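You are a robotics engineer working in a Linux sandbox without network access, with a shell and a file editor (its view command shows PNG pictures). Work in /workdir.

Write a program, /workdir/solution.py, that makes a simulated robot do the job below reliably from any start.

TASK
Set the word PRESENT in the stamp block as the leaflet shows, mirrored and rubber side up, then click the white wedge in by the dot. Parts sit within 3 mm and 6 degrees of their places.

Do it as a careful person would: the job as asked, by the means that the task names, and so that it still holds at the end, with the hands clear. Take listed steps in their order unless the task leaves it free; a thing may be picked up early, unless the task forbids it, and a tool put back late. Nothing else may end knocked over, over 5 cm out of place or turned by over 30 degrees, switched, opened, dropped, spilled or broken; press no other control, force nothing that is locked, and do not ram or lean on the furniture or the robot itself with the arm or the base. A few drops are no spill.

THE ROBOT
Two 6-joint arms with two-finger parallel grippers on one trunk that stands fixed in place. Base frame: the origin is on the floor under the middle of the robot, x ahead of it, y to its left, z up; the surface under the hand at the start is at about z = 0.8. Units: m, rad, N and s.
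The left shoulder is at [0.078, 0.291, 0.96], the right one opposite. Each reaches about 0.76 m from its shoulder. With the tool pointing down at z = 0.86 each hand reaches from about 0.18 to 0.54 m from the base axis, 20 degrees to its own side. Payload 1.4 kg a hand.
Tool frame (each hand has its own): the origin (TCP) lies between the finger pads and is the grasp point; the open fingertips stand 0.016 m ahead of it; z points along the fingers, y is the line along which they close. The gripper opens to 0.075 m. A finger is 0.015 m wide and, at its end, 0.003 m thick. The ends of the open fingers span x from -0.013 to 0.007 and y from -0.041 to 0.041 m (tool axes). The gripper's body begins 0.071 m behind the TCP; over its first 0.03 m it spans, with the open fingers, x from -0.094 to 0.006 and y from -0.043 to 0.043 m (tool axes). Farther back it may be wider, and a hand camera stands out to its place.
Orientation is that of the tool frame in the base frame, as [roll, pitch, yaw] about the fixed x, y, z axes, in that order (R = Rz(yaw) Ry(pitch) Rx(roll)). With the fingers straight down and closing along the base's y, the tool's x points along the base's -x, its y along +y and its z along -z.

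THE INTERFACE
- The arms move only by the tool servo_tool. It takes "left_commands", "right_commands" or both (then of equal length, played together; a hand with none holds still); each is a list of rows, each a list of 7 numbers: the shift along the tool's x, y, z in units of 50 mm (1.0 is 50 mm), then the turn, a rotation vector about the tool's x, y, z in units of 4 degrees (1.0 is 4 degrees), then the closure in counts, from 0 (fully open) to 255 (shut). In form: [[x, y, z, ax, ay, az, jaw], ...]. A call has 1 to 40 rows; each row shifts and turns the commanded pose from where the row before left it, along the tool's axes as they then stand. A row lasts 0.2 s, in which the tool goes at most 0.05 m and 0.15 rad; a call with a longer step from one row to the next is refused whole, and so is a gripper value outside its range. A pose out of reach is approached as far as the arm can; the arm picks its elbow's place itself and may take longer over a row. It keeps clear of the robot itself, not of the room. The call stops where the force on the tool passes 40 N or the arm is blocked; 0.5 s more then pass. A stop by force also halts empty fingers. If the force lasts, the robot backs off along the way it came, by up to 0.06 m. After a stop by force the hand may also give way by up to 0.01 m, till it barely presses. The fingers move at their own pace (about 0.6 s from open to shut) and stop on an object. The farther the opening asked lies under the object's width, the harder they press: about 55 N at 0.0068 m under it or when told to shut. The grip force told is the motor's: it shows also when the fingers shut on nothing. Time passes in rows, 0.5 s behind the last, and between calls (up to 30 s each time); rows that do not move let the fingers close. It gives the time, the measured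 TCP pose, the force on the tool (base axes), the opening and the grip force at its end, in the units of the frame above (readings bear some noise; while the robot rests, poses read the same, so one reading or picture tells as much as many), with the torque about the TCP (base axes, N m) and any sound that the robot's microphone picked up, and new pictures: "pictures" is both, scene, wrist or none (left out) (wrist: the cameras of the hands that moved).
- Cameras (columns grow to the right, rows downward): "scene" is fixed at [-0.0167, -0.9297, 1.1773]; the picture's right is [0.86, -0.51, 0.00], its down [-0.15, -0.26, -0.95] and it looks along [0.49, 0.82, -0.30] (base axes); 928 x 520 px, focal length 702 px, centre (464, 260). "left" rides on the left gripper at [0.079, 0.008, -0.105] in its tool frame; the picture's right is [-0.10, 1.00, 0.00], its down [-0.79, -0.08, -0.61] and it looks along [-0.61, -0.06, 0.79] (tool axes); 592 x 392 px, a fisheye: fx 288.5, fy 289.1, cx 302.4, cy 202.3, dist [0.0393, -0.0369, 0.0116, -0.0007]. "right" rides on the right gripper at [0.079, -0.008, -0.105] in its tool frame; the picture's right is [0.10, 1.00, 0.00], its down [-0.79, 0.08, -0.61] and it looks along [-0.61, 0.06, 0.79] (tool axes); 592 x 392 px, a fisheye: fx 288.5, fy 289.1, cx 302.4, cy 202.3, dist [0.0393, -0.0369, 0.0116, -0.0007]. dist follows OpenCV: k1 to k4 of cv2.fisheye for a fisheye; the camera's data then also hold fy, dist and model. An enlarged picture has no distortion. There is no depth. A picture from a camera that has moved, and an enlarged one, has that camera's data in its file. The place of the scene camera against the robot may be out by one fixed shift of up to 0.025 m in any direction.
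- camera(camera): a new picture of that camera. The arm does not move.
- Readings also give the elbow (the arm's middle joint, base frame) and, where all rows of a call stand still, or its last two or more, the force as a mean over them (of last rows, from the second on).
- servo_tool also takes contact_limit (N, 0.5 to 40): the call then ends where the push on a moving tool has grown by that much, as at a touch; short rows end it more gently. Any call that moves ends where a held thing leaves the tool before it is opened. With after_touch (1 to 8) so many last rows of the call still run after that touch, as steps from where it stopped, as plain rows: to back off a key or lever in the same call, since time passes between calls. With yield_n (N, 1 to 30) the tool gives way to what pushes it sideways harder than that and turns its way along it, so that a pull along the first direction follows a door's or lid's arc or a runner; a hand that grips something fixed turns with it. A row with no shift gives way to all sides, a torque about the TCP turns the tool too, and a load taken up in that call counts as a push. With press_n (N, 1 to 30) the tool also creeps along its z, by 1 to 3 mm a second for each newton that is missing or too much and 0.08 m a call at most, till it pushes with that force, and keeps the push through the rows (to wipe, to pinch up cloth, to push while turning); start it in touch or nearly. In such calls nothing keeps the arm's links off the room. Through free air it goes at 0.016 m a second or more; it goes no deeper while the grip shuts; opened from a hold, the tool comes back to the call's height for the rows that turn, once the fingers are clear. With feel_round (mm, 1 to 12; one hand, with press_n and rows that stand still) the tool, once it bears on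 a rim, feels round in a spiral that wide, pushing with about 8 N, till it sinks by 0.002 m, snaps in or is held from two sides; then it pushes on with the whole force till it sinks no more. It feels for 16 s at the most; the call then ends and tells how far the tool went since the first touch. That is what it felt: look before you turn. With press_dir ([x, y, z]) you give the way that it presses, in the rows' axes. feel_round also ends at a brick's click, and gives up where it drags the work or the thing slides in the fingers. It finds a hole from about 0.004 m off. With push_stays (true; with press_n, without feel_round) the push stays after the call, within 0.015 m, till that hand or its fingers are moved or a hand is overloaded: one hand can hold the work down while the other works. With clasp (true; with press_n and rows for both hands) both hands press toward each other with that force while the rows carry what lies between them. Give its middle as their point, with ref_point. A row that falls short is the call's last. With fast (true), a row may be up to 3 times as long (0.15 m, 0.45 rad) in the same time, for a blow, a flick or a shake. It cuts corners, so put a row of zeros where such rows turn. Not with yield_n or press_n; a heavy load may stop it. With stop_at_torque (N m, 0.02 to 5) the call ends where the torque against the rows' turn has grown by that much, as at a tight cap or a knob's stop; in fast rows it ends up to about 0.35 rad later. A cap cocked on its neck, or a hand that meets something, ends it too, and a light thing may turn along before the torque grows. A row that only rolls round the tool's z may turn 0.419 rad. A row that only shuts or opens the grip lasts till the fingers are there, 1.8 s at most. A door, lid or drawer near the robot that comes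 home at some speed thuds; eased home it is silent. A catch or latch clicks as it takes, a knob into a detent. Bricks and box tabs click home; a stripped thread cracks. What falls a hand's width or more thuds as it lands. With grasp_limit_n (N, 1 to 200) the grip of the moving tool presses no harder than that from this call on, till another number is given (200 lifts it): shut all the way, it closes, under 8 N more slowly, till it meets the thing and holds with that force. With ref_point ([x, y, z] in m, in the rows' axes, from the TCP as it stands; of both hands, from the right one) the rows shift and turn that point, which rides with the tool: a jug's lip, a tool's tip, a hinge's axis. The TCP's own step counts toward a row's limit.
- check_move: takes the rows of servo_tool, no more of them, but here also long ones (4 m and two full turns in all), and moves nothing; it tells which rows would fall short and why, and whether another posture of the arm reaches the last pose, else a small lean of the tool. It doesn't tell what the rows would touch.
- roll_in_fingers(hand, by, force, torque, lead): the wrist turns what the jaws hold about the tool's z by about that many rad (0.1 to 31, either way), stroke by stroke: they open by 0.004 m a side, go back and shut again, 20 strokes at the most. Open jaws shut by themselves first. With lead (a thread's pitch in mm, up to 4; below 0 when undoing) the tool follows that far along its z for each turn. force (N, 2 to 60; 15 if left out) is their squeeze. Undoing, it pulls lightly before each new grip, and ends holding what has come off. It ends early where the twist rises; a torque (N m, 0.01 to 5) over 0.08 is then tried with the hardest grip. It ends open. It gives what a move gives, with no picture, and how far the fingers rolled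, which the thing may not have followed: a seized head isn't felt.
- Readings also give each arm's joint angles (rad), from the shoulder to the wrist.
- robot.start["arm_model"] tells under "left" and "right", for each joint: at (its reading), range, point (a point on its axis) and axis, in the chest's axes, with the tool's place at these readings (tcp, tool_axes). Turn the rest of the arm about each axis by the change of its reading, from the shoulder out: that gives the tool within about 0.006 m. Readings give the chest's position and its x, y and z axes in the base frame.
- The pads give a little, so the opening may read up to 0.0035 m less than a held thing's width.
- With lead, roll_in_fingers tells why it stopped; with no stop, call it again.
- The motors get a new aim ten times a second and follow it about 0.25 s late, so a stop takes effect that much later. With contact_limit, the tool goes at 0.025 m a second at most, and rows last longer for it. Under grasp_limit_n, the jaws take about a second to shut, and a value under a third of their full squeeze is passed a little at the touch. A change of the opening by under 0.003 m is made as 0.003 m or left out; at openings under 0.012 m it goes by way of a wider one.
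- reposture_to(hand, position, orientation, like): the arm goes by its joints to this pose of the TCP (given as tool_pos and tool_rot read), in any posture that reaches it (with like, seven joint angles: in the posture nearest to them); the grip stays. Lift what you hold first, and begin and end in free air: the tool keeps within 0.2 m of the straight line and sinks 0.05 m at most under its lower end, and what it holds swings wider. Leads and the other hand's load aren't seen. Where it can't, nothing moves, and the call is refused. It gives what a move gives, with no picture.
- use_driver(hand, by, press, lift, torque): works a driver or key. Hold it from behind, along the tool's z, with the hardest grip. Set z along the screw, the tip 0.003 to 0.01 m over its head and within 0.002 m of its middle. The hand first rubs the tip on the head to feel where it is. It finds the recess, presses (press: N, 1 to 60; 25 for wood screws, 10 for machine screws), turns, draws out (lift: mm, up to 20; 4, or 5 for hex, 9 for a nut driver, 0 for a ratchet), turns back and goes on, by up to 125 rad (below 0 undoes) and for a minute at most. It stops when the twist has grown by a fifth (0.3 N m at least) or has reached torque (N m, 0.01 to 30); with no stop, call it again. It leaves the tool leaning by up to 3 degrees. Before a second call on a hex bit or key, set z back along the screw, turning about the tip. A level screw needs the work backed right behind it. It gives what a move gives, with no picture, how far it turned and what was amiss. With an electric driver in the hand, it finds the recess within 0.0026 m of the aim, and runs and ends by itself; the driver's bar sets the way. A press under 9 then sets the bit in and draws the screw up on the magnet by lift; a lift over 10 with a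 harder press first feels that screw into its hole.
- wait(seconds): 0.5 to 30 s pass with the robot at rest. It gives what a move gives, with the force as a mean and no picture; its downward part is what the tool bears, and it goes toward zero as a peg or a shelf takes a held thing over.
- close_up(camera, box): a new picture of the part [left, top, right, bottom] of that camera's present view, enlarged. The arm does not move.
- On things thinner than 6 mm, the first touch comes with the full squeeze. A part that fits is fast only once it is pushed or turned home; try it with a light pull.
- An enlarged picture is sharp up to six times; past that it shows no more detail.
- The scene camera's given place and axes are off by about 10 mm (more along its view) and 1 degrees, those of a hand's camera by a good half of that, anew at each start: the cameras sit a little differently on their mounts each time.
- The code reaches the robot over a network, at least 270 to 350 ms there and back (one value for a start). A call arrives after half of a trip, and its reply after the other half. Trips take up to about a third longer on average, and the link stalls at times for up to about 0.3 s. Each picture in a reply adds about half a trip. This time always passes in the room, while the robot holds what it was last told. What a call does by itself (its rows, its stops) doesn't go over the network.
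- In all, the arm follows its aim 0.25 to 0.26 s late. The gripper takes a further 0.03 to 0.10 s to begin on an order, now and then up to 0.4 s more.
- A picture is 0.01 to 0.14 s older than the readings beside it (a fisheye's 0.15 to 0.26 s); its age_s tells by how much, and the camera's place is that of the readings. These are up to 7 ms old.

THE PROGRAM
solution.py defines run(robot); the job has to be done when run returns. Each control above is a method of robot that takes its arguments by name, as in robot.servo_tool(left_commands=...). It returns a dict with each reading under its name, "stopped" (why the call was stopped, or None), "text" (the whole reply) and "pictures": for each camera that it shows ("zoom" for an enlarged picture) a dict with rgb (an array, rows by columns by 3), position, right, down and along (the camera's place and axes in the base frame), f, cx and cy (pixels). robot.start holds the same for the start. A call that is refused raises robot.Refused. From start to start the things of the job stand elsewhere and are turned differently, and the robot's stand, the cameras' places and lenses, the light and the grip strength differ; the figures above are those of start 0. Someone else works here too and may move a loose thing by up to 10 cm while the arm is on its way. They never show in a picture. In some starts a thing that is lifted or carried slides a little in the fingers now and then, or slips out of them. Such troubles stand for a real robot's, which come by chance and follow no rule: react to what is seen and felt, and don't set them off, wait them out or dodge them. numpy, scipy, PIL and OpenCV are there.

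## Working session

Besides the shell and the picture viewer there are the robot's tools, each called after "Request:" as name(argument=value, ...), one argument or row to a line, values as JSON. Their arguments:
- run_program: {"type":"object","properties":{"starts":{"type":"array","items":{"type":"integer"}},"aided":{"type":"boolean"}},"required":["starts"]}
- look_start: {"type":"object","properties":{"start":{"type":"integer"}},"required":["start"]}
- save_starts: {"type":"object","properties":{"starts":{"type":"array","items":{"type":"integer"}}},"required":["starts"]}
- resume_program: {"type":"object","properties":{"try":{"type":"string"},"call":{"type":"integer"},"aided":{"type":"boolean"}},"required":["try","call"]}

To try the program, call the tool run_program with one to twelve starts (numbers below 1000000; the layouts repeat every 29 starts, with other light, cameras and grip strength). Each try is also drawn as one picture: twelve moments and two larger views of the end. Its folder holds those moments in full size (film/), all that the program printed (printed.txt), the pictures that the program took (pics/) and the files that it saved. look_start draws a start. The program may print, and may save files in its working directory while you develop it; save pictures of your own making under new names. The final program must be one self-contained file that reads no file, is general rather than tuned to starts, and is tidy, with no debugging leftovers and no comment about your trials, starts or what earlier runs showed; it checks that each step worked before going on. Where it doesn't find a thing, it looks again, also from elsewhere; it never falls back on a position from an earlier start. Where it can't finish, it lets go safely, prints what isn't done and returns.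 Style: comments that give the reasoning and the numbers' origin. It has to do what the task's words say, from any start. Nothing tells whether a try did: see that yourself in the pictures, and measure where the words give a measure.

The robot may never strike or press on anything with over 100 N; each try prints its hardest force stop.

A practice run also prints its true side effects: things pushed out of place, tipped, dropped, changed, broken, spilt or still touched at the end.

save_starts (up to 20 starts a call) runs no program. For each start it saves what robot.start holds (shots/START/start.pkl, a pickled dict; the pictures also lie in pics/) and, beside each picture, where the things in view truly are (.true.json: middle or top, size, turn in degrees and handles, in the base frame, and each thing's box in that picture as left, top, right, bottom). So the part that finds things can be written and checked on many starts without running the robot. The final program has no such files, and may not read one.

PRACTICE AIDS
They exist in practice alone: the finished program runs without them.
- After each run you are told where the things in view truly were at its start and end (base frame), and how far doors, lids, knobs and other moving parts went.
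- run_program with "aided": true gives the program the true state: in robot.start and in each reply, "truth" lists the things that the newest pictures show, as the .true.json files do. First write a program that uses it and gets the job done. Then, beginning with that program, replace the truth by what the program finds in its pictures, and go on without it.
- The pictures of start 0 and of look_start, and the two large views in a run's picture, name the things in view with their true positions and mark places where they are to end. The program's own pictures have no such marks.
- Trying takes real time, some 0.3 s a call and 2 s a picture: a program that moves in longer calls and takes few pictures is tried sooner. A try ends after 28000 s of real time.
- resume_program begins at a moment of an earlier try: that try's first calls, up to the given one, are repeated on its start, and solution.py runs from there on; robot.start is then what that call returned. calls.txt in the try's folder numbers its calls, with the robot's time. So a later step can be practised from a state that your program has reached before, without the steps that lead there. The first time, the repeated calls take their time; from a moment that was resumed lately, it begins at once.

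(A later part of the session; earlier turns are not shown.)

```bash
cd /workdir && cat src/9_job.py
```

```text
# ---------------------------------------------------------------------------------------------
# Looking
# ---------------------------------------------------------------------------------------------

# Scores of merit(): in close-ups true poses get over 0.6 and false ones under 0.55; wide pictures
# show less, and what they suggest is always checked in a close-up before it is gripped.
SURE, LIKELY = 0.57, 0.48


class Bench:
    """What is known of the things on the table, and the looking that keeps it true."""

    def __init__(self, robot):
        self.hands = [Hand(robot, side) for side in SIDES]
        self.hand = self.hands[0]                  # the one at work; the other waits at home
        self.word = [Part(*entry) for entry in WORD]
        self.stamps, self.wedge = self.word[:-1], self.word[-1]
        self.parts = self.word + [Part(*entry) for entry in SPARES]
        self.leaflet = None
        self.ruled_out = []                        # colours and places that proved to be no part

    def others(self, part=None):
        return [other for other in self.parts if other.pose is not None and other is not part]

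    def solids(self, part=None):
        """What may hide this part: the block, the board, the leaflet and all other parts."""
        poses = [(other, other.pose) for other in self.others(part) if not other.lost]
        if self.hand.load and self.hand.load[0] is not part:
            poses.append((self.hand.load[0], self.hand.tool @ self.hand.load[1]))
        return FIXTURE.solids + [solid(sheet_corners(self.leaflet))] + [carried(T, [other.solid])[0] for other, T in poses]

    def room(self, part=None, hand=None):
        """All but this part. A lost one still counts where it was, in case it was only overlooked."""
        hand = hand or self.hand
        other = self.hands[hand is self.hands[0]]
        return Room(self.others(part), self.leaflet, hand.base, other.tool_at(other.home))

    def use(self, hand):
        if hand is not self.hand:
            self.hand.travel(self.hand.home, self.room())
            self.hand = hand

    # ----- The first look round

    def leave_start(self):
        """Brings both hands home, away from the leaflet's stand, which is as high as they are."""
        for hand in self.hands:
            hand.get_in_step()
            start = hand.reading
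            x, y, z = start[:3, 3]
            places = []
            if z < 0.95:
                # A low hand has the leaning sheet over it or before it, and steps out first.
                places = [(x, y + 0.11, z), (x - 0.1, y + 0.11, z + 0.1)] if x > 0.4 else [(x - 0.06, y, z)]
                places.append((min(x - 0.06, 0.28), places[-1][1], 1.03))
            hand.follow([ik(hand.side, pose(start[:3, :3], place)) for place in places] + [hand.home], 0.025)

    def calibrate(self, hand):
        """Finds the camera's true place on the gripper, against several backgrounds if need be."""
        mounts = []
        for shift in (None, (0, 0), (0.04, -0.08), (-0.03, -0.04), (0.04, 0)):
            if shift is None:
                picture = hand.robot.start["pictures"][hand.side]
            else:
                place = (shift[0], shift[1] * SIDES[hand.side], 0)
                hand.follow([ik(hand.side, pose(p=place) @ fk(hand.side, hand.home))])
                picture = hand.picture()
            mounts += [mount for mount in [fit_mount(picture, hand.side, hand.opening)] if mount is not None]
            if len(mounts) == 2:
                break
        if not mounts:
            raise Setback(f"the {hand.side} camera does not show the fingers clearly")
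        hand.mount = mounts[0] @ twist(untwist(inv(mounts[0]) @ mounts[-1]) / 2)

    def find_block(self, hand):
        """Looks for the block from one high place after another."""
        s = SIDES[hand.side]
        for x, y, yaw in ((0.33, 0.12, -25), (0.3, 0.03, -10), (0.27, 0.2, -10), (0.33, 0.18, -45), (0.27, 0.1, 0)):
            hand.follow([ik(hand.side, pose(attitude(yaw * s, 10), (x, y * s, 1.0)))])
            picture = hand.picture()
            for guess in guess_block(hand.view_of(picture)):
                hand.base = inv(guess)
                view = hand.view_of(picture)
                if hand.place(view, FIXTURE.solids):
                    return view
            hand.base = np.eye(4)
        raise Setback("the stamp block was not found")

    def survey(self):
        """Finds the cameras' places, the block and the leaflet."""
        self.leave_start()
        for hand in self.hands:
            self.calibrate(hand)
        left, right = self.hands
        views = [self.find_block(left)]
        # From its home the right hand sees the leaflet, and mostly the block too.
        right.base = twist(left.errors[6:12]) @ left.base
        views.append(right.look(FIXTURE.solids))
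        if not views[-1].placed:
            left.follow([left.home])
            right.base = np.eye(4)
            self.find_block(right)
            right.follow([right.home])
            views[-1] = right.look(FIXTURE.solids)
        for shift in ((0, 0.08, 0), (0.02, 0.14, 0.02), None):
            self.leaflet, match = find_leaflet(views)
            log("leaflet", self.leaflet[:2, 3], match)
            if match > 0.7 or shift is None:       # its drawings in full view give about 1.1
                break
            right.follow([ik(right.side, pose(p=shift) @ fk(right.side, right.home))])
            views.append(right.look(FIXTURE.solids))
            right.follow([right.home])
        self.notice(views[0])

    def look_round(self):
        """Finds the parts that show in two looks over the board."""
        for point in ((-0.05, 0.1, BOARD_Z), (-0.05, -0.13, BOARD_Z)):
            self.go_and_see(np.array(point), 0.27)
            self.examine(self.look())
        return True

    # ----- Looking for parts

    def go_and_see(self, point, distance, wanted=UP, seen_from=(), part=None):
        """Brings a camera to where it sees a point, or a part there, from about the wanted
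        direction, and from elsewhere than before."""
        yaws, tilts, offs = grid(np.arange(-120, 121, 15), np.arange(-35, 21, 5), (4, 12, 20)).T
        R = attitude(yaws, tilts)
        options = []
        for hand in self.hands:
            # The point is to show so many degrees above the picture's middle, where the fingers end.
            rays = (R @ hand.mount[:3, :3] @ rot(0, rad(offs)))[..., 2]
            room = self.room(hand=hand)
            for reach in distance * np.array([1, 1.2, 1.5]):
                eyes = point - reach * rays
                tools = pose(R, eyes - R @ hand.mount[:3, 3])
                q = hand.solve(tools)
                ok = np.flatnonzero(joint_room(q) > 0.06)
                ok = ok[hand.clearances(q[ok], room, FULL_OPENING).min(1, initial=1) > 0.02]
                # Seen from 20 degrees aside, a part shows its sides as well as its top.
                cost = ((np.arccos(-rays[ok] @ wanted) - rad(20)) / rad(20)) ** 2
                for eye in seen_from:
                    cost += 4 * ramp(norm(rays[ok] - unit(point - eye), axis=1), 0.6, 0.2)
                cost += 3 * hidden(point, eyes[ok], self.solids(part) if part else []) + 8 * hidden(point, eyes[ok], [room.sheet], 0.015)
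                block = apply(inv(tools[ok] @ hand.mount), grid([0], (-BLOCK_Y, 0, BLOCK_Y), [0]))
                slopes = block[..., :2] / block[..., 2:].clip(0.01)
                cost += 1 - ((np.abs(slopes[..., 0]) < 1.2) & (np.abs(slopes[..., 1] + 0.25) < 0.45)).mean(1)
                cost += 0.4 * norm(q[ok] - hand.joints, axis=1) + 0.7 * (hand is not self.hand) + 3 * (reach / distance - 1)
                options += [(c, hand, q[k]) for c, k in zip(cost, ok)]
        for _, hand, q in sorted(options, key=lambda option: option[0])[:48:4]:
            if hand.route(q, self.room(hand=hand), FULL_OPENING, 0.006):
                self.use(hand)
                hand.jaw = FULL_OPENING
                return hand.travel(q, self.room())
        raise Setback("no camera can be brought to see that place")

    def look(self):
        """A picture by the hand at work, from which all that is known is brought up to date."""
        view = self.hand.look(self.solids())
        if view.placed:
            self.notice(view)
        return view

    def notice(self, view):
        """Marks loose stamps that are no longer where they were as lost, and looks for the lost ones."""
        for part in self.others():
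            if part.lost or part.seated or not part.colour:
                continue
            solids, middle = self.solids(part), part.pose[:3, 3]
            if view.scale(middle) < 0.9 or view.sees(apply(part.pose, part.skin[::7]), solids).mean() < 0.6:
                continue
            likeness = view.likeness(sample(view.rgb, view.pixels(apply(part.pose, part.spots))), part.colour)
            if likeness[[BODY, RUBBER]].max(0).mean() < 0.06:
                log("  gone", part.name, middle)
                part.lost = True
            elif view.scale(middle) > 1.35 * part.detail:
                self.adopt([part], view, [middle])
        lost = [part for part in self.parts if part.lost and part.colour]
        spots = colour_spots(view, {part.colour for part in lost}) if lost else {}
        for part in lost:
            self.adopt([part], view, spots[part.colour])

    def is_open(self, part, place):
        """Whether a place is neither another part's nor ruled out for this one."""
        taken = [other.pose[:3, 3] for other in self.others(part) if not other.lost]
        taken += [spot for colour, spot in self.ruled_out if colour == part.colour]
        if self.hand.load:
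            taken.append((self.hand.tool @ self.hand.load[1])[:3, 3])
        on_block = (np.abs(place[:2]) < (BLOCK_X, BLOCK_Y)).all()
        return all(norm(place - spot) > 0.013 for spot in taken) and (part in self.word or not on_block)

    def adopt(self, parts, view, places, least=LIKELY):
        """Takes the best pose that any of these parts has near any of the places, if it is good enough."""
        found = [(*locate(view, part, place, 15, self.solids(part))[0], part)
                 for part, place in product(parts, places) if self.is_open(part, place)]
        found = [(score, T, part) for score, T, part in found if score > least and self.is_open(part, T[:3, 3])]
        if found:
            score, T, part = ranked(found)[0]
            part.pose, part.detail, part.lost = T, view.scale(T[:3, 3]), False
            log("  adopt", part.name, "%.2f" % score, describe(T, part))

    def examine(self, view, on_paper=False):
        """Checks in close-ups what might be a lost part. On the board the wedge shows as a pale
        patch, as does a stamp from straight above; on the white paper it shows by its edges alone."""
        colours = sorted({part.colour for part in self.parts if part.lost and part.colour}) + [None]
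        spots = colour_spots(view, colours)
        if on_paper:
            strip = outline(rectangle(BOARD_X + 0.022, BOARD_Y + 0.022, TABLE_Z + 0.008, BOARD_MID), 0.033)[:, :3]
            strip = strip[view.sees(strip, self.solids()) & (norm(strip - view.eye, axis=1) < 0.3)]
            found = ranked(locate(view, self.wedge, place, 24, self.solids())[0] for place in strip)
            log("  paper", [("%.2f" % score, (T[:2, 3] * 1e3).round()) for score, T in found[:4]])
            spots[None] = [*spots[None], *[T[:3, 3] for score, T in found if score > LIKELY and self.is_open(self.wedge, T[:3, 3])][:3]]
        for colour, places in spots.items():
            for place in places:
                parts = [part for part in self.parts if part.lost and colour in (None, part.colour) and self.is_open(part, place)]
                if parts:
                    self.adopt(parts, self.hand.enlarge(view, place, 0.075), [place], SURE)

    def search(self, part):
        """Looks where the part was last, then over the board and the table round it, until
        something like it turns up."""
        places = [(0.06, -0.13), (-0.1, -0.16), (0.06, 0.02), (-0.12, 0.0), (-0.1, 0.17), (0.04, 0.17), (0, -0.25)]
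        for distance in (0.23, 0.19, 0.3):
            for x, y in [part.pose[:2, 3]] + places if part.pose is not None else places:
                self.go_and_see(np.array([x, y, BOARD_Z]), distance)
                view = self.look()
                if part.lost:
                    self.examine(view, on_paper=part is self.wedge)
                if not part.lost:
                    return
            # It may have been ruled out wrongly, or been taken for another part.
            self.ruled_out.clear()
            for other in self.parts:
                other.lost = not other.seated
        raise Setback(f"the {part.name} was not found")

    def inspect(self, part):
        """Finds how a part lies, in close-ups from as many sides as it takes to be sure."""
        zooms, earlier = [], []
        for _ in range(9):
            if part.lost:
                zooms, earlier = [], []
                self.search(part)
            before = part.pose[:3, 3]
            wanted = unit(UP + 0.8 * part.pose[:3, 2] * bool(part.colour))
            self.go_and_see(before, 0.17, wanted, [zoom.eye for zoom in zooms], part)
            view = self.look()
            if norm(part.pose[:3, 3] - before) > 0.025:             # it has turned up elsewhere
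                zooms, earlier = [], []
                continue
            zooms.append(self.hand.enlarge(view, part.pose[:3, 3], 0.075))
            solids = self.solids(part)
            found = locate(zooms[-1], part, part.pose[:3, 3], 14, solids)
            if earlier:                            # no two views agree to the millimetre, so each judges alone
                found = distinct(part, [(np.mean([locate_near(zoom, part, T, solids)[0] for zoom in zooms]), T)
                                        for _, T in found[:4] + earlier])
            (score, T), (rival, _), earlier = *found[:2], found[:3]
            log("inspect", part.name, self.hand.side, "%.2f rival %.2f" % (score, rival), describe(T, part), show(zooms[-1], part, T))
            if score > LIKELY:
                part.pose, part.detail, part.lost = T, zooms[-1].scale(T[:3, 3]), False
            if score > SURE and (view.placed and score > rival + 0.08 or len(zooms) == 3):
                return
            if score < LIKELY or len(zooms) == 3:
                self.ruled_out.append((part.colour, before))
                part.lost = True
        raise Setback(f"the {part.name} could not be made out")


# ---------------------------------------------------------------------------------------------
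# The job
# ---------------------------------------------------------------------------------------------

class Job(Bench):
    """Takes the parts to the slot, one after the other."""

    # ----- Taking and putting down

    def check_place(self, part):
< truncated lines 279-294 >
...       hand = self.hand
        part, held = hand.load
        view = self.look()
        if hand.is_empty():
            raise Setback(f"the {part.name} has slipped out")
        zoom = hand.enlarge(view, (hand.tool @ held)[:3, 3], 0.06)
        score, now = locate_held(zoom, part, hand.tool, held, self.solids(part))
        log("load", part.name, "%.2f" % score, ((now - held)[:3, 3] * 1e3).round(1), (untwist(now @ inv(held))[4] * 1e3).round(), describe(hand.tool @ now, part), show(zoom, part, hand.tool @ now))
        if score > 0.45:
            hand.load = (part, now)
        return score > 0.45

    def check_room(self, tool, part=None):
        """Makes sure that the hand still fits at a pose: things may have been moved meanwhile."""
        hand = self.hand
        q = hand.solve(tool)
        opening = hand.opening if hand.load else hand.jaw
        if joint_room(q) < -0.02 or hand.clearances(q, self.room(part), opening).min() < -0.004:
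            raise Setback("the hand no longer fits where it was to go")

    def pick(self, part):
        """Takes the part with the first grasp of the best plan for it, and gives that plan."""
        plan = Plan(self.hands, part, self.entry_of(part), [self.room(part, hand) for hand in self.hands])
        hand = plan.hand
        part.tried.append((hand, plan.tool()[:3, :3]))
        self.use(hand)
        hand.jaw = plan.width + SPARE_OPENING
        hand.travel(hand.solve(pose(p=plan.approach) @ plan.tool()), self.room())
        self.check_place(part)
        self.check_room(plan.tool(), part)
        hand.straight(pose(p=0.75 * plan.approach) @ plan.tool())
        hand.straight(plan.tool())
        self.check_place(part)
        hand.settle(plan.tool(), 0.002)
        hand.set_jaw(0.0)
        log("grip", part.name, "%.1f of %.1f" % (hand.opening * 1e3, plan.width * 1e3), hand.reply[hand.side + "_grip_force"])
        # The pads centre the part, and turn its faces parallel to them unless they hold it by its
        # edges. They give by up to 3.5 mm.
        held = inv(hand.tool) @ part.pose
        held[1, 3] = 0
        side = 2 * part.half[np.abs(held[1, :3]).argmax()]
        if not (side if plan.square else 2 * part.half.min()) - 0.0045 < hand.opening < plan.width + 0.002:
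            raise Setback(f"the grip on the {part.name} missed")
        if plan.square or hand.opening < side + 0.001:
            held = flattened(held, np.array([0, 1, 0]))
        hand.load, part.pose = (part, held), None
        hand.rise(0.03, self.room())
        self.check_load()
        part.tried.clear()
        return plan

    def release(self):
        """Notes that the held part now lies below the hand."""
        (part, held), self.hand.load = self.hand.load, None
        part.pose, part.detail = part.settled(flattened(self.hand.tool @ held)), 0
        return part

    def let_go(self):
        """Opens the fingers a little and draws them up."""
        hand = self.hand
        room = self.room(self.release() if hand.load else None)
        hand.set_jaw(hand.opening + 0.012)
        hand.rise(0.035, room)

    def carry(self, T):
        hand = self.hand
        hand.travel(hand.solve(T @ inv(hand.load[1])), self.room())

    def put_down(self, T):
        hand = self.hand
        self.carry(pose(p=0.022 * UP) @ T)
        tool = T @ inv(hand.load[1])               # a slip in the fingers must not turn the hand
        self.check_load()
        part, held = hand.load
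        tool = part.settled(tool @ held) @ inv(held)
        self.check_room(tool)
        hand.straight(tool, free=False)
        hand.settle(tool, (0.005, 0.005, 0.002), free=False)
        self.let_go()

    def recover(self):
        """Frees the hand: what it still holds goes down where there is room."""
        hand = self.hand
        for attempt in range(6):
            try:
                if hand.load and hand.is_empty():
                    self.release().lost = True
                if not hand.load:
                    return self.let_go()
                hand.rise(0.025, self.room())
                self.check_load()
                (part, held), room = hand.load, self.room()
                tips = Rotation.from_rotvec(np.outer(rad([0, 90, -90]), hand.tool[:3, 1])).as_matrix()
                faces = np.array([flattened(pose(R) @ hand.tool @ held)[:3, :3] for R in tips])
                R = (rot(2, rad(np.arange(0, 360, 15)))[:, None] @ faces).reshape(-1, 1, 3, 3)
                poses = part.settled(pose(R, free_places(room)).reshape(-1, 4, 4))
                costs = hand.strain(poses @ inv(held), room, hand.opening + 0.01) + poses[:, 2, 2] * -0.5
                return self.put_down(poses[np.argsort(costs)[3 * attempt]])
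            except Setback as setback:
                log("RECOVER", setback)
        if hand.load:                              # no better place can be reached: straight down
            part, held = hand.load
            hand.straight(part.settled(hand.tool @ held) @ inv(held), free=False)
        self.let_go()

    # ----- The slot

    def place_of(self, part):
        """The y of a part's middle in the finished row."""
        widths = [2 * other.half[0] for other in self.word[:self.word.index(part)]]
        return SLOT_Y - sum(widths) - part.half[0]

    def entry_of(self, part):
        """The y at which a part goes in: a little short of the row, or midway in what is left."""
        end = min([SLOT_Y] + [other.pose[1, 3] - other.half[0] for other in self.stamps if other.seated])
        return end - part.half[0] - min(INSERT_GAP, (end + SLOT_Y) / 2 - part.half[0])

    def stands_in_row(self, part):
        """Whether the part stands in the slot the right way round, near enough for the next to
        push it home. The wedge need not be down yet."""
        x, y, z = part.pose[:3, 3]
        upright = min(difference(part, part.pose, pose(goal[:3, :3], part.pose[:3, 3])) for goal in slot_poses(part, 0))
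        return upright < 0.003 and abs(x) < 0.003 and abs(y - self.place_of(part)) < 0.005 and z < part.half[2] - 0.003

    def seat(self, part):
        """Notes that the part is in the row, and has pushed the earlier ones along."""
        part.seated, part.lost = True, False
        short = np.clip(self.place_of(part) - part.pose[1, 3] - 0.002, 0, None)
        for other in self.stamps[:self.word.index(part) + 1]:
            y = max(self.place_of(other) - short, -1 if other is part else other.pose[1, 3])
            other.pose = pose(rot(2, -np.pi / 2), (0, y, SLOT_Z + other.half[2]))

    def insert(self, goal):
        """Lowers the held part into the slot at goal, and slides a stamp up to the row."""
        hand, part = self.hand, self.hand.load[0]
        aside = np.zeros(3)

        def foot():
            return apply(hand.tool @ hand.load[1], [-part.half[2] * UP])[0]

        def move_foot(y, z, free):
            hand.straight(pose(goal[:3, :3], aside + (0, y, z + part.half[2])) @ inv(hand.load[1]), 0.006, free)

        def check():
            if not self.check_load():
                raise Setback(f"the {part.name} cannot be made out in the fingers")
            self.check_room(goal @ inv(hand.load[1]))

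        entry = goal[1, 3]
        self.carry(pose(p=(INSERT_DEPTH + 0.024) * UP) @ goal)
        check()
        move_foot(entry, 0.019, True)              # lined up while still above the row's letters
        move_foot(entry, 0.005, bool(part.colour))
        # The slot's play and the foot's chamfer take in about 1.2 mm of error, and the arm scatters
        # by nearly as much. So it tries lightly, and lifts off again if the part stops on the rim.
        for attempt in range(10):
            if attempt % 3 == 0:
                check()
            move_foot(entry, -INSERT_DEPTH, False)
            if foot()[2] < -0.0025:
                check()
            log("down", ((foot() - (0, entry, 0)) * 1e3).round(1), (aside * 1e3).round(1), np.degrees(untwist(hand.tool @ hand.load[1] @ inv(goal))[3:]).round(1), hand.reply[hand.side + "_force"])
            if foot()[2] < -0.0025:
                break
            aside[:2] = (aside - 0.35 * (foot() - (0, entry, 0)))[:2].clip(-0.0025, 0.0025)
            move_foot(entry, max(foot()[2], 0) + 0.005, bool(part.colour))
        else:
            raise Setback(f"the {part.name} does not go into the slot")
        aside[1] = 0
        for push in (0.004, 0.007, 0.01) * bool(part.colour):
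            move_foot(self.place_of(part) + push, -INSERT_DEPTH, False)
            lag = self.place_of(part) + push - foot()[1]
            log("slid", push, "lag %.1f" % (lag * 1e3), hand.reply[hand.side + "_force"])
            if lag > 0.003:                        # more than in free air: it has met the row
                break
        y = min(foot()[1], self.place_of(part))
        self.let_go()
        part.pose, part.detail = pose(goal[:3, :3], (0, y, SLOT_Z + part.half[2])), np.inf
        for either in self.hands:
            either.doubt_base()

    def check_seat(self, part, view):
        """Whether a close-up from that view shows the part standing in the row as it was put."""
        zoom, solids = self.hand.enlarge(view, part.pose[:3, 3], 0.07), self.solids(part)
        starts = [pose(p=(0, shift, 0)) @ part.pose for shift in (0, -0.003, 0.003, -0.006, 0.006)]
        prior = firmness((0.001, 0.01, 0.0005 if part.colour else 0.003, 0.01, 0.01, 0.03))
        poses = [fit_part(zoom, part, start, lambda _: start, prior, solids) for start in starts]
        score, T = ranked((merit(zoom, part, T, solids), T) for T in poses)[0]
        rival = max(other for other, A in locate(zoom, part, T[:3, 3], 10, solids) if difference(part, A, T) > 0.005)
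        log("seat", part.name, "%.2f rival %.2f" % (score, rival), describe(T, part), show(zoom, part, T))
        part.pose = T
        # The slot hides the wedge's foot, and the little that shows suits other poses nearly as well.
        clear = score > max(SURE, rival) if part.colour else score > max(LIKELY, rival - 0.05)
        return clear and self.stands_in_row(part)

    def look_over(self):
        """The parts of the word that a look at the whole row does not show in their places."""
        self.go_and_see(np.zeros(3), 0.19)
        view = self.look()
        return [part for part in self.word if not self.check_seat(part, view)]

    # ----- The steps. Each tells whether it is through, and is repeated until it is.

    def advance(self, part):
        """Brings the part one grasp nearer to its place in the row."""
        self.inspect(part)
        if not self.stands_in_row(part):
            plan = self.pick(part)
            cost, direct, T = plan.destination(self.hand.load[1], self.room())
            log("destination", "%.2f" % cost, direct, describe(T), "tilt %.0f" % tilt_of((T @ inv(self.hand.load[1]))[:3, :3]))
            if not np.isfinite(cost):
                raise Setback(f"the {part.name} sits badly in the fingers")
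            if not direct:
                self.put_down(T)
                return False
            self.insert(T)
            if not self.check_seat(part, self.look()):
                return False
        self.seat(part)
        return True

    def take_out(self, part):
        """Lays a part from the row back on the board."""
        part.seated = False
        self.inspect(part)
        if ground(part.pose[:3, 3]) > CLEAT_Z:
            self.pick(part)
            self.recover()
        return ground(part.pose[:3, 3]) <= CLEAT_Z

    def set_row(self):
        """Sets the stamps in the leaflet's order, then the wedge, and looks the row over. If a
        part is amiss by then, those after it come out again."""
        for part in self.word:
            if not part.seated:
                self.persist(self.advance, part)
        for part in self.look_over():
            part.seated = False
            self.inspect(part)
            if not self.stands_in_row(part):
                for later in self.word[:self.word.index(part):-1]:
                    self.persist(self.take_out, later)
                return False
            part.seated = True
        return True

    def lock(self):
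        """Makes sure of the row, and presses on the wedge with the shut fingertips until it clicks."""
        self.persist(self.set_row, tries=3)
        wedge = self.wedge
        R = attitude(*grid(np.arange(-180, 180, 15), (0, -5, 5), [0]).T[:2])
        top = np.array([0, self.place_of(wedge) - 0.001, SLOT_Z + 2 * wedge.half[2]])
        tools = pose(R, top - R @ [0, 0, 0.016])
        costs = np.array([hand.strain(tools, self.room(wedge, hand), 0.0) + 0.7 * (hand is not self.hand)
                          + np.abs(tilt_of(R)) / 5 + 1.5 * repeats(wedge.tried, hand, R) for hand in self.hands])
        which, best = np.unravel_index(costs.argmin(), costs.shape)
        hand, tool = self.hands[which], tools[best]
        wedge.tried.append((hand, R[best]))
        log("press", costs.min(), hand.side, describe(tool))
        self.use(hand)
        hand.jaw = 0.0
        hand.travel(hand.solve(pose(p=0.025 * UP) @ tool), self.room())
        self.look()
        hand.straight(pose(p=0.008 * UP) @ tool)
        self.look()
        hand.settle(pose(p=0.008 * UP) @ tool, (0.002, 0.0015, 0.004))
        for force in (16, 23, 30):                 # push fits take 6 to 30 N
            hand.send([hand.command] * 12, press_n=force)
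            log("pressed", force, apply(hand.tool, [[0, 0, 0.016]])[0] * 1e3, hand.reply[hand.side + "_force"], hand.reply.get("heard"))
            if hand.clicked:
                break
        # The soft arm's aim now lies some 3 cm below the tool, so the first rise only ends the push.
        for _ in range(2):
            hand.rest()
            hand.rise(0.04, self.room())
        return any(hand.clicked for hand in self.hands)

    def persist(self, step, *arguments, tries=14):
        trouble = "it did not come out right"
        for _ in range(tries):
            try:
                if step(*arguments):
                    return
            except Setback as setback:
                log("SETBACK", setback)
                trouble = setback
                self.recover()
        raise Setback(trouble)


def run(robot):
    job = Job(robot)
    try:
        job.survey()
        job.persist(job.look_round, tries=3)
        job.persist(job.lock, tries=5)
        doubtful = [part.name for part in job.look_over()]
        print("PRESENT is set, and the wedge has clicked in.", *(f"The last look is unclear on the {name}." for name in doubtful))
    except Setback as setback:
        missing = [stamp.name for stamp in job.stamps if not stamp.seated]
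        print(f"Not done: {setback}. Not in place: {', '.join(missing + ['wedge'])}.")
    try:
        if job.leaflet is not None:
            job.hand.travel(job.hand.home, job.room())
    except Setback as setback:
        print(f"The hand stays where it is: {setback}.")
```

```bash
cd /workdir && sed -n 272,300p src/9_job.py; cat src/7_hand.py
```

```text
class Job(Bench):
    """Takes the parts to the slot, one after the other."""

    # ----- Taking and putting down

    def check_place(self, part):
        """Refines a part's pose from where the hand stands, just before it is gripped."""
        before = part.pose
        view, solids = self.look(), self.solids(part)
        if view.sees(apply(before, part.skin), solids).mean() < 0.5:
            log("check", part.name, "hidden")
            return                                 # hidden from here; the grip will tell
        zoom = self.hand.enlarge(view, before[:3, 3], 0.06)
        score, T = locate_near(zoom, part, before, solids)
        log("check", part.name, "%.2f" % score, "%.1f" % (difference(part, T, before) * 1e3), describe(T, part), show(zoom, part, T))
        if score < LIKELY:
            raise Setback(f"the {part.name} is not as it was")
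        part.pose, part.lost = T, False

    def check_load(self):
        """Finds how the held part sits in the fingers now. False if the picture does not tell."""
        hand = self.hand
        part, held = hand.load
        view = self.look()
        if hand.is_empty():
            raise Setback(f"the {part.name} has slipped out")
        zoom = hand.enlarge(view, (hand.tool @ held)[:3, 3], 0.06)
        score, now = locate_held(zoom, part, hand.tool, held, self.solids(part))
# ---------------------------------------------------------------------------------------------
# One arm with its gripper and camera
# ---------------------------------------------------------------------------------------------

class Setback(Exception):
    """A step did not work out; the job looks again and goes on from what it finds."""


FULL_OPENING = 0.075
# A moving joint trails its command by its friction: this far (rad), as measured in slow steps.
LAG = np.array([0.0045, 0.016, 0.009, 0.0095, 0.01, 0.0068])
# How far the readings may be out before any picture: each joint's zero, the arm's base against
# the block, and a rest at the tool that changes with the posture.
ERROR_SPREAD = np.r_[[0.035] * 6, 0.025, 0.025, 0.012, 0.01, 0.01, 0.1, [0.0015] * 3, [0.007] * 3]


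class Hand:
    """Moves one arm, and learns from its pictures where that arm truly is."""

    def __init__(self, robot, side):
        self.robot, self.side = robot, side
        self.mount = nominal_mount(side)
        self.base = np.eye(4)                      # the base frame in the block's, once that is found
        self.errors, self.covariance = np.zeros(18), np.diag(ERROR_SPREAD ** 2)
        self.clicked = False
        self.read(robot.start)
        self.command = self.pictured = self.joints
        self.sag = np.zeros(6)                     # the middle of each joint's friction band
        self.heading = np.zeros(6)                 # to which side of that band each joint leans
        self.in_step = False                       # whether command is what the robot aims at
        self.trail = []                            # the last way that it travelled, backwards
        self.jaw = FULL_OPENING
        self.load = None                           # the held part, and its pose in the tool frame
        self.home = ik(side, pose(attitude(0, 8), (0.24, 0.33 * SIDES[side], 1.03)))

    # ----- Where the arm is

    def read(self, reply):
        self.reply = reply
        turn = Rotation.from_euler("xyz", reply[f"{self.side}_tool_rot"]).as_matrix()
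        self.reading = pose(turn, reply[f"{self.side}_tool_pos"])
        self.joints = ik(self.side, self.reading)
        self.opening = reply[f"{self.side}_opening"]
        self.clicked |= any(sound in str(reply.get("heard")) for sound in ("snap", "click"))

    def tool_at(self, q, errors=None):
        errors = self.errors if errors is None else errors
        return twist(errors[..., 6:12]) @ self.base @ fk(self.side, q + errors[..., :6]) @ twist(errors[..., 12:])

    @property
    def tool(self):
        return self.tool_at(self.joints)

    def solve(self, T):
        """The joint readings at which the tool truly stands at T."""
        base = twist(self.errors[6:12]) @ self.base
        return ik(self.side, inv(base) @ T @ inv(twist(self.errors[12:]))) - self.errors[:6]

    def clearances(self, q, room, opening, load=None):
        """The gap between the room and each ball of the arm, the hand and its load."""
        chain = links(self.side, q + self.errors[:6])
        base = twist(self.errors[6:12]) @ self.base
        balls = hand_balls(opening)
        if load:
            corners = grid((-1, 0, 1), (-1, 0, 1), (-1, 1)) * load[0].half
            balls = np.vstack([balls, np.c_[apply(load[1], corners), np.zeros(len(corners))]])
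        groups = [(self.tool_at(q), balls)] + [(base @ chain[k], group) for k, group in ARM_BALLS.items()]
        points = np.concatenate([apply(T, group[:, :3]) for T, group in groups], -2)
        return room.gaps(points) - np.concatenate([group[:, 3] for _, group in groups])

    def strain(self, T, room, opening, lift=0.03):
        """A cost of tool poses: nil with room all round, infinite where the arm cannot stand or
        cannot rise straight up by lift."""
        q = self.solve(T)
        slack = np.minimum(joint_room(q), joint_room(self.solve(pose(p=lift * UP) @ T)))
        cost = np.full(len(T), np.inf)
        # 0.05 rad leave room for the friction band and for small corrections.
        ok = np.flatnonzero(slack > 0.05)
        for chunk in np.array_split(ok, len(ok) // 1500 + 1) if len(ok) else []:
            gaps = self.clearances(q[chunk], room, opening)
            cost[chunk] = np.where(gaps.min(1) > 0.001, 0.25 * (ramp(gaps, 0.008, 0) ** 2).sum(1), np.inf)
        return cost + ramp(slack, 0.2, 0.05) ** 2

    # ----- Seeing

    def view_of(self, picture):
        fingers = carried(inv(self.mount), finger_solids(self.opening))
        return View(picture, self.tool @ self.mount, fingers)

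    def picture(self):
        return self.robot.camera(camera=self.side)["pictures"][self.side]

    def look(self, solids):
        """A new picture, placed by the block and board in it."""
        view = self.view_of(self.picture())
        self.place(view, solids)
        return view

    def place(self, view, solids):
        """Fits a view to the block and lets a Kalman filter put the misfit down to the arm's errors."""
        kept = np.r_[np.ones(12), [np.exp(-norm(self.joints - self.pictured) / 0.5) * 0.9] * 6]
        self.errors = self.errors * kept
        self.covariance = self.covariance * np.outer(kept, kept) + np.diag((1 - kept ** 2) * ERROR_SPREAD ** 2)
        self.pictured = self.joints
        view.pose = self.tool @ self.mount
        slopes = untwist(self.tool_at(self.joints, self.errors + 1e-5 * np.eye(18)) @ inv(self.tool)).T * 1e5
        before = slopes @ self.covariance @ slopes.T
        unsure = np.trace(before[:3, :3]) > 0.008 ** 2
        for rough, ends in [(True, True)] if unsure else [(False, True), (True, True), (False, False)]:
            shift, after, share = fit_fixture(view, before, solids, rough, ends)
            if share > 0.68:
                gain = self.covariance @ slopes.T @ np.linalg.inv(before)
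                self.errors = self.errors + gain @ untwist(inv(shift))
                self.covariance = self.covariance - gain @ (before - after) @ gain.T
                view.pose, view.placed = inv(shift) @ view.pose, True
                break
        view.balance()
        log("  place", self.side, "share %.2f" % share, "rough" * rough + "long" * (not ends), (untwist(inv(self.tool) @ shift @ self.tool) * 1e3).round(1))
        return view.placed

    def doubt_base(self):
        """The board lies loose, and a push on the block may have slid it by a millimetre or two."""
        self.covariance[[6, 7, 11], [6, 7, 11]] += np.array([0.0015, 0.0015, 0.005]) ** 2

    def enlarge(self, view, point, size):
        """A close-up of size (m) across round a point of the view just taken."""
        half = int(np.clip(view.scale(point) * size * 500, 48, 190))
        limit = np.array(view.rgb.shape[1::-1]) - half
        x, y = np.clip(view.pixels(point), half, limit).astype(int).tolist()
        reply = self.robot.close_up(camera=self.side, box=[x - half, y - half, x + half, y + half])
        zoom = View(reply["pictures"]["zoom"], view.pose, view.fingers)
        zoom.board_colour = view.board_colour
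        return zoom

    # ----- Moving

    def rows(self, commands):
        T = fk(self.side, np.vstack([self.command, commands]))
        steps = untwist(inv(T[:-1]) @ T[1:])
        jaw = round(255 * (1 - self.jaw / FULL_OPENING))
        return np.c_[steps[:, :3] / 0.05, np.degrees(steps[:, 3:]) / 4, np.full(len(steps), jaw)].tolist()

    def send(self, commands, **options):
        """Plays joint commands, a row each. A stop ends it with a Setback."""
        for first in range(0, len(commands), 40):
            batch = commands[first:first + 40]
            try:
                self.read(self.robot.servo_tool(**{f"{self.side}_commands": self.rows(batch)}, **options))
            except self.robot.Refused as refusal:
                raise Setback(f"a move was refused: {refusal}") from None
            self.command = batch[-1]
            if "out of reach" in self.reply["text"]:
                self.in_step = False
            if self.reply["stopped"]:
                self.rest()
                raise Setback(f"the {self.side} arm stopped: {self.reply['stopped']}")

    def rest(self):
        """After the robot has moved by its own rules, its aim is only known to be near the reading."""
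        self.command, self.heading, self.in_step = self.joints, np.zeros(6), False

    def get_in_step(self):
        """Rows are relative, so in free air the aim is set anew by an absolute move on the spot."""
        q = np.clip(self.command, JOINT_LOW + 0.02, JOINT_HIGH - 0.02)
        T = fk(self.side, q)
        try:
            self.read(self.robot.reposture_to(
                hand=self.side, position=T[:3, 3].tolist(), like=self.reply[f"{self.side}_joint angles"],
                orientation=Rotation.from_matrix(T[:3, :3]).as_euler("xyz").tolist()))
            self.command, self.in_step = q, True
        except self.robot.Refused:
            pass

    def between(self, a, b, step):
        """Joint angles from a (left out) to b, at most step apart at the tool. The tool turns
        accordingly slowly, and never by the 0.15 rad that a row is allowed."""
        T = fk(self.side, np.linspace(a, b, 9))
        moves = untwist(inv(T[:-1]) @ T[1:])
        count = 8 * max(norm(moves[:, :3], axis=1).max() / step, norm(moves[:, 3:], axis=1).max() / min(0.13, 6 * step))
        return np.linspace(a, b, int(count) + 2)[1:]

    def follow(self, path, step=0.04, free=True):
        """Goes through joint readings, each command leading its joint by the friction band. A move
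        in free air also shows where the middle of that band lies."""
        commands, start, expected = [self.command], self.joints, self.joints
        for q in path:
            self.heading = np.clip(self.heading + (q - start) / 0.0015, -1, 1)
            command = np.clip(q + self.sag + LAG * self.heading, JOINT_LOW + 0.015, JOINT_HIGH - 0.015)
            if len(commands) > 1 and step > 0.02:  # the arm trails by a row, and would cut the corner
                commands.append(commands[-1])
            commands.extend(self.between(commands[-1], command, step))
            start, expected = q, np.clip(expected, command - self.sag - LAG, command - self.sag + LAG)
        # A gentle end and a row at rest, or the soft arm would still swing in the next picture.
        self.send([*commands[1:-1], *self.between(*commands[-2:], 0.008), commands[-1]])
        log("  follow", ((self.joints - expected) * 1e3).round(), (self.sag * 1e3).round(), free, self.in_step)
        if free and self.in_step:                  # each landing scatters, so it is believed only a little
            self.sag += 0.15 * (expected - self.joints).clip(-0.015, 0.015)

    def straight(self, T, step=0.012, free=True):
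        """Moves the tool along a line to T, which has to lie close by."""
        start = self.tool
        move = untwist(inv(start) @ T)
        shares = np.linspace(0, 1, int(norm(move[:3]) / 0.012) + 2)[1:]
        path = self.solve(start @ twist(shares[:, None] * move))
        if joint_room(path).min() < -0.1 or norm(move[3:]) > rad(35):
            raise Setback("a pose is out of reach")
        self.follow(path, step, free)

    def settle(self, T, tolerance, free=True):
        """Corrects until the fingertips are within tolerance (x, y, z) of their place at T.
        Each move lands up to 2 mm off by chance, so a third correction would be no better."""
        for _ in range(2):
            miss = (self.tool - T)[:3] @ [0, 0, 0.012, 1]
            log("  settle", (miss * 1e3).round(1))
            if (np.abs(miss) > tolerance).any():
                self.straight(T, free=free)

    def way_out(self, T, height, room, opening):
        """The shift that lifts the tool from T by height, within the plane between the fingers:
        upright if there is room, else aslant, as under the leaning leaflet."""
        upward = UP - T[:3, 1] * T[2, 1]
        upward = upward / upward[2] if upward[2] > 0.5 else UP
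        shifts = height * (upward + np.outer((0, 0.35, -0.35, 0.7, -0.7), unit(np.cross(T[:3, 1], UP))))
        q = self.solve(pose(p=shifts[:, None] * np.linspace(0, 1, 5)[:, None]) @ T)
        gaps = self.clearances(q.reshape(-1, 6), room, opening, self.load).reshape(len(shifts), 5, -1)
        lack = (np.minimum(gaps[:, :1], 0.01) - gaps).max((1, 2))      # of 1 cm, or of what there is at T
        return shifts[(lack + 0.001 * np.array([0, 1, 1, 2, 2]) + 0.1 * (-joint_room(q).min(1)).clip(0)).argmin()]

    def rise(self, height, room):
        """Lifts the hand, as far as the joints allow."""
        shift = self.way_out(self.tool, height, room, self.opening)
        path = self.solve(pose(p=np.linspace(0, 1, 5)[1:, None] * shift) @ self.tool)
        path = path[path[:, 2] > 0.3]
        if len(path):
            self.follow(np.clip(path, JOINT_LOW + 0.02, JOINT_HIGH - 0.02), 0.015)

    def set_jaw(self, opening):
        self.jaw = min(opening, FULL_OPENING)
        self.send([self.command] * 2)

    def is_empty(self):
        """Whether the fingers have shut on nothing: no part is thinner than 14 mm."""
        return self.opening < 0.008

    def route(self, goal, room, opening, margin):
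        """The shortest of some simple joint paths to the goal that keeps this far from the room, if any."""
        start, s = self.joints, SIDES[self.side]

        def shifted(q, shift):
            moved = self.solve(pose(p=shift) @ self.tool_at(q))
            return np.clip(moved if moved[2] > 0.3 else q, JOINT_LOW + 0.03, JOINT_HIGH - 0.03)

        def keeps_clear(a, b):
            key = a.tobytes() + b.tobytes()
            if key not in known:
                qs = np.vstack([a, self.between(a, b, 0.012)])
                tools, needed = self.tool_at(qs)[:, :3, 3], margin
                for place, there in ends:          # near the ends, no more room is asked than there is
                    needed = np.minimum(needed, there - 0.003 + margin * norm(tools - place, axis=1)[:, None] / 0.075)
                known[key] = (self.clearances(qs, room, opening, self.load) > needed).all()
            return known[key]

        known = {}
        ends = [(self.tool_at(q)[:3, 3], self.clearances(q, room, opening, self.load)) for q in (start, goal)]
        # An end is left or reached from above, along the leaflet's slope, or from beside the leaflet.
        shifts = [0.03 * UP, 0.07 * UP, 0.12 * UP, (0.025, 0, 0.04), (0, 0.04, 0.005), (0.01, 0.08, 0.03), (-0.05, 0.02, 0.02)]
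        exits, entries = ([[]] + [[q] for q in (shifted(end, shift) for shift in shifts) if keeps_clear(end, q)]
                          for end in (start, goal))
        exits += [self.trail[:k + 1] for k in range(1, len(self.trail))]          # or the way it came
        middles = self.solve(pose(attitude(-25 * s, np.array([15, 25, 25, 25])),
                                  [(-0.1, 0.06 * s, 0.12), (-0.08, 0, 0.16), (-0.15, 0.02 * s, 0.2), (-0.04, -0.05 * s, 0.12)]))
        middles = [[]] + [[q] for q in middles if joint_room(q) > 0.03] + [[shifted((start + goal) / 2, 0.06 * UP)], [self.home]]
        paths = [[start] + out + middle + into + [goal] for out, middle, into in product(exits, middles, entries)]
        for path in sorted(paths, key=lambda path: norm(np.diff(path, axis=0), axis=1).sum()):
            if all(map(keeps_clear, path, path[1:])):
                return path[1:]
        return None

    def travel(self, goal, room):
        """Goes to the goal with 15 mm to spare all round or, failing that, slowly with 6."""
        if not self.in_step:
            self.get_in_step()
        for margin, step in ((0.015, 0.04), (0.006, 0.021)):
            path = self.route(goal, room, self.opening if self.load else self.jaw, margin)
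            if path:
                self.trail = [self.joints, *path][::-1]
                return self.follow(path, step)
        raise Setback(f"the {self.side} arm has no free way")
```

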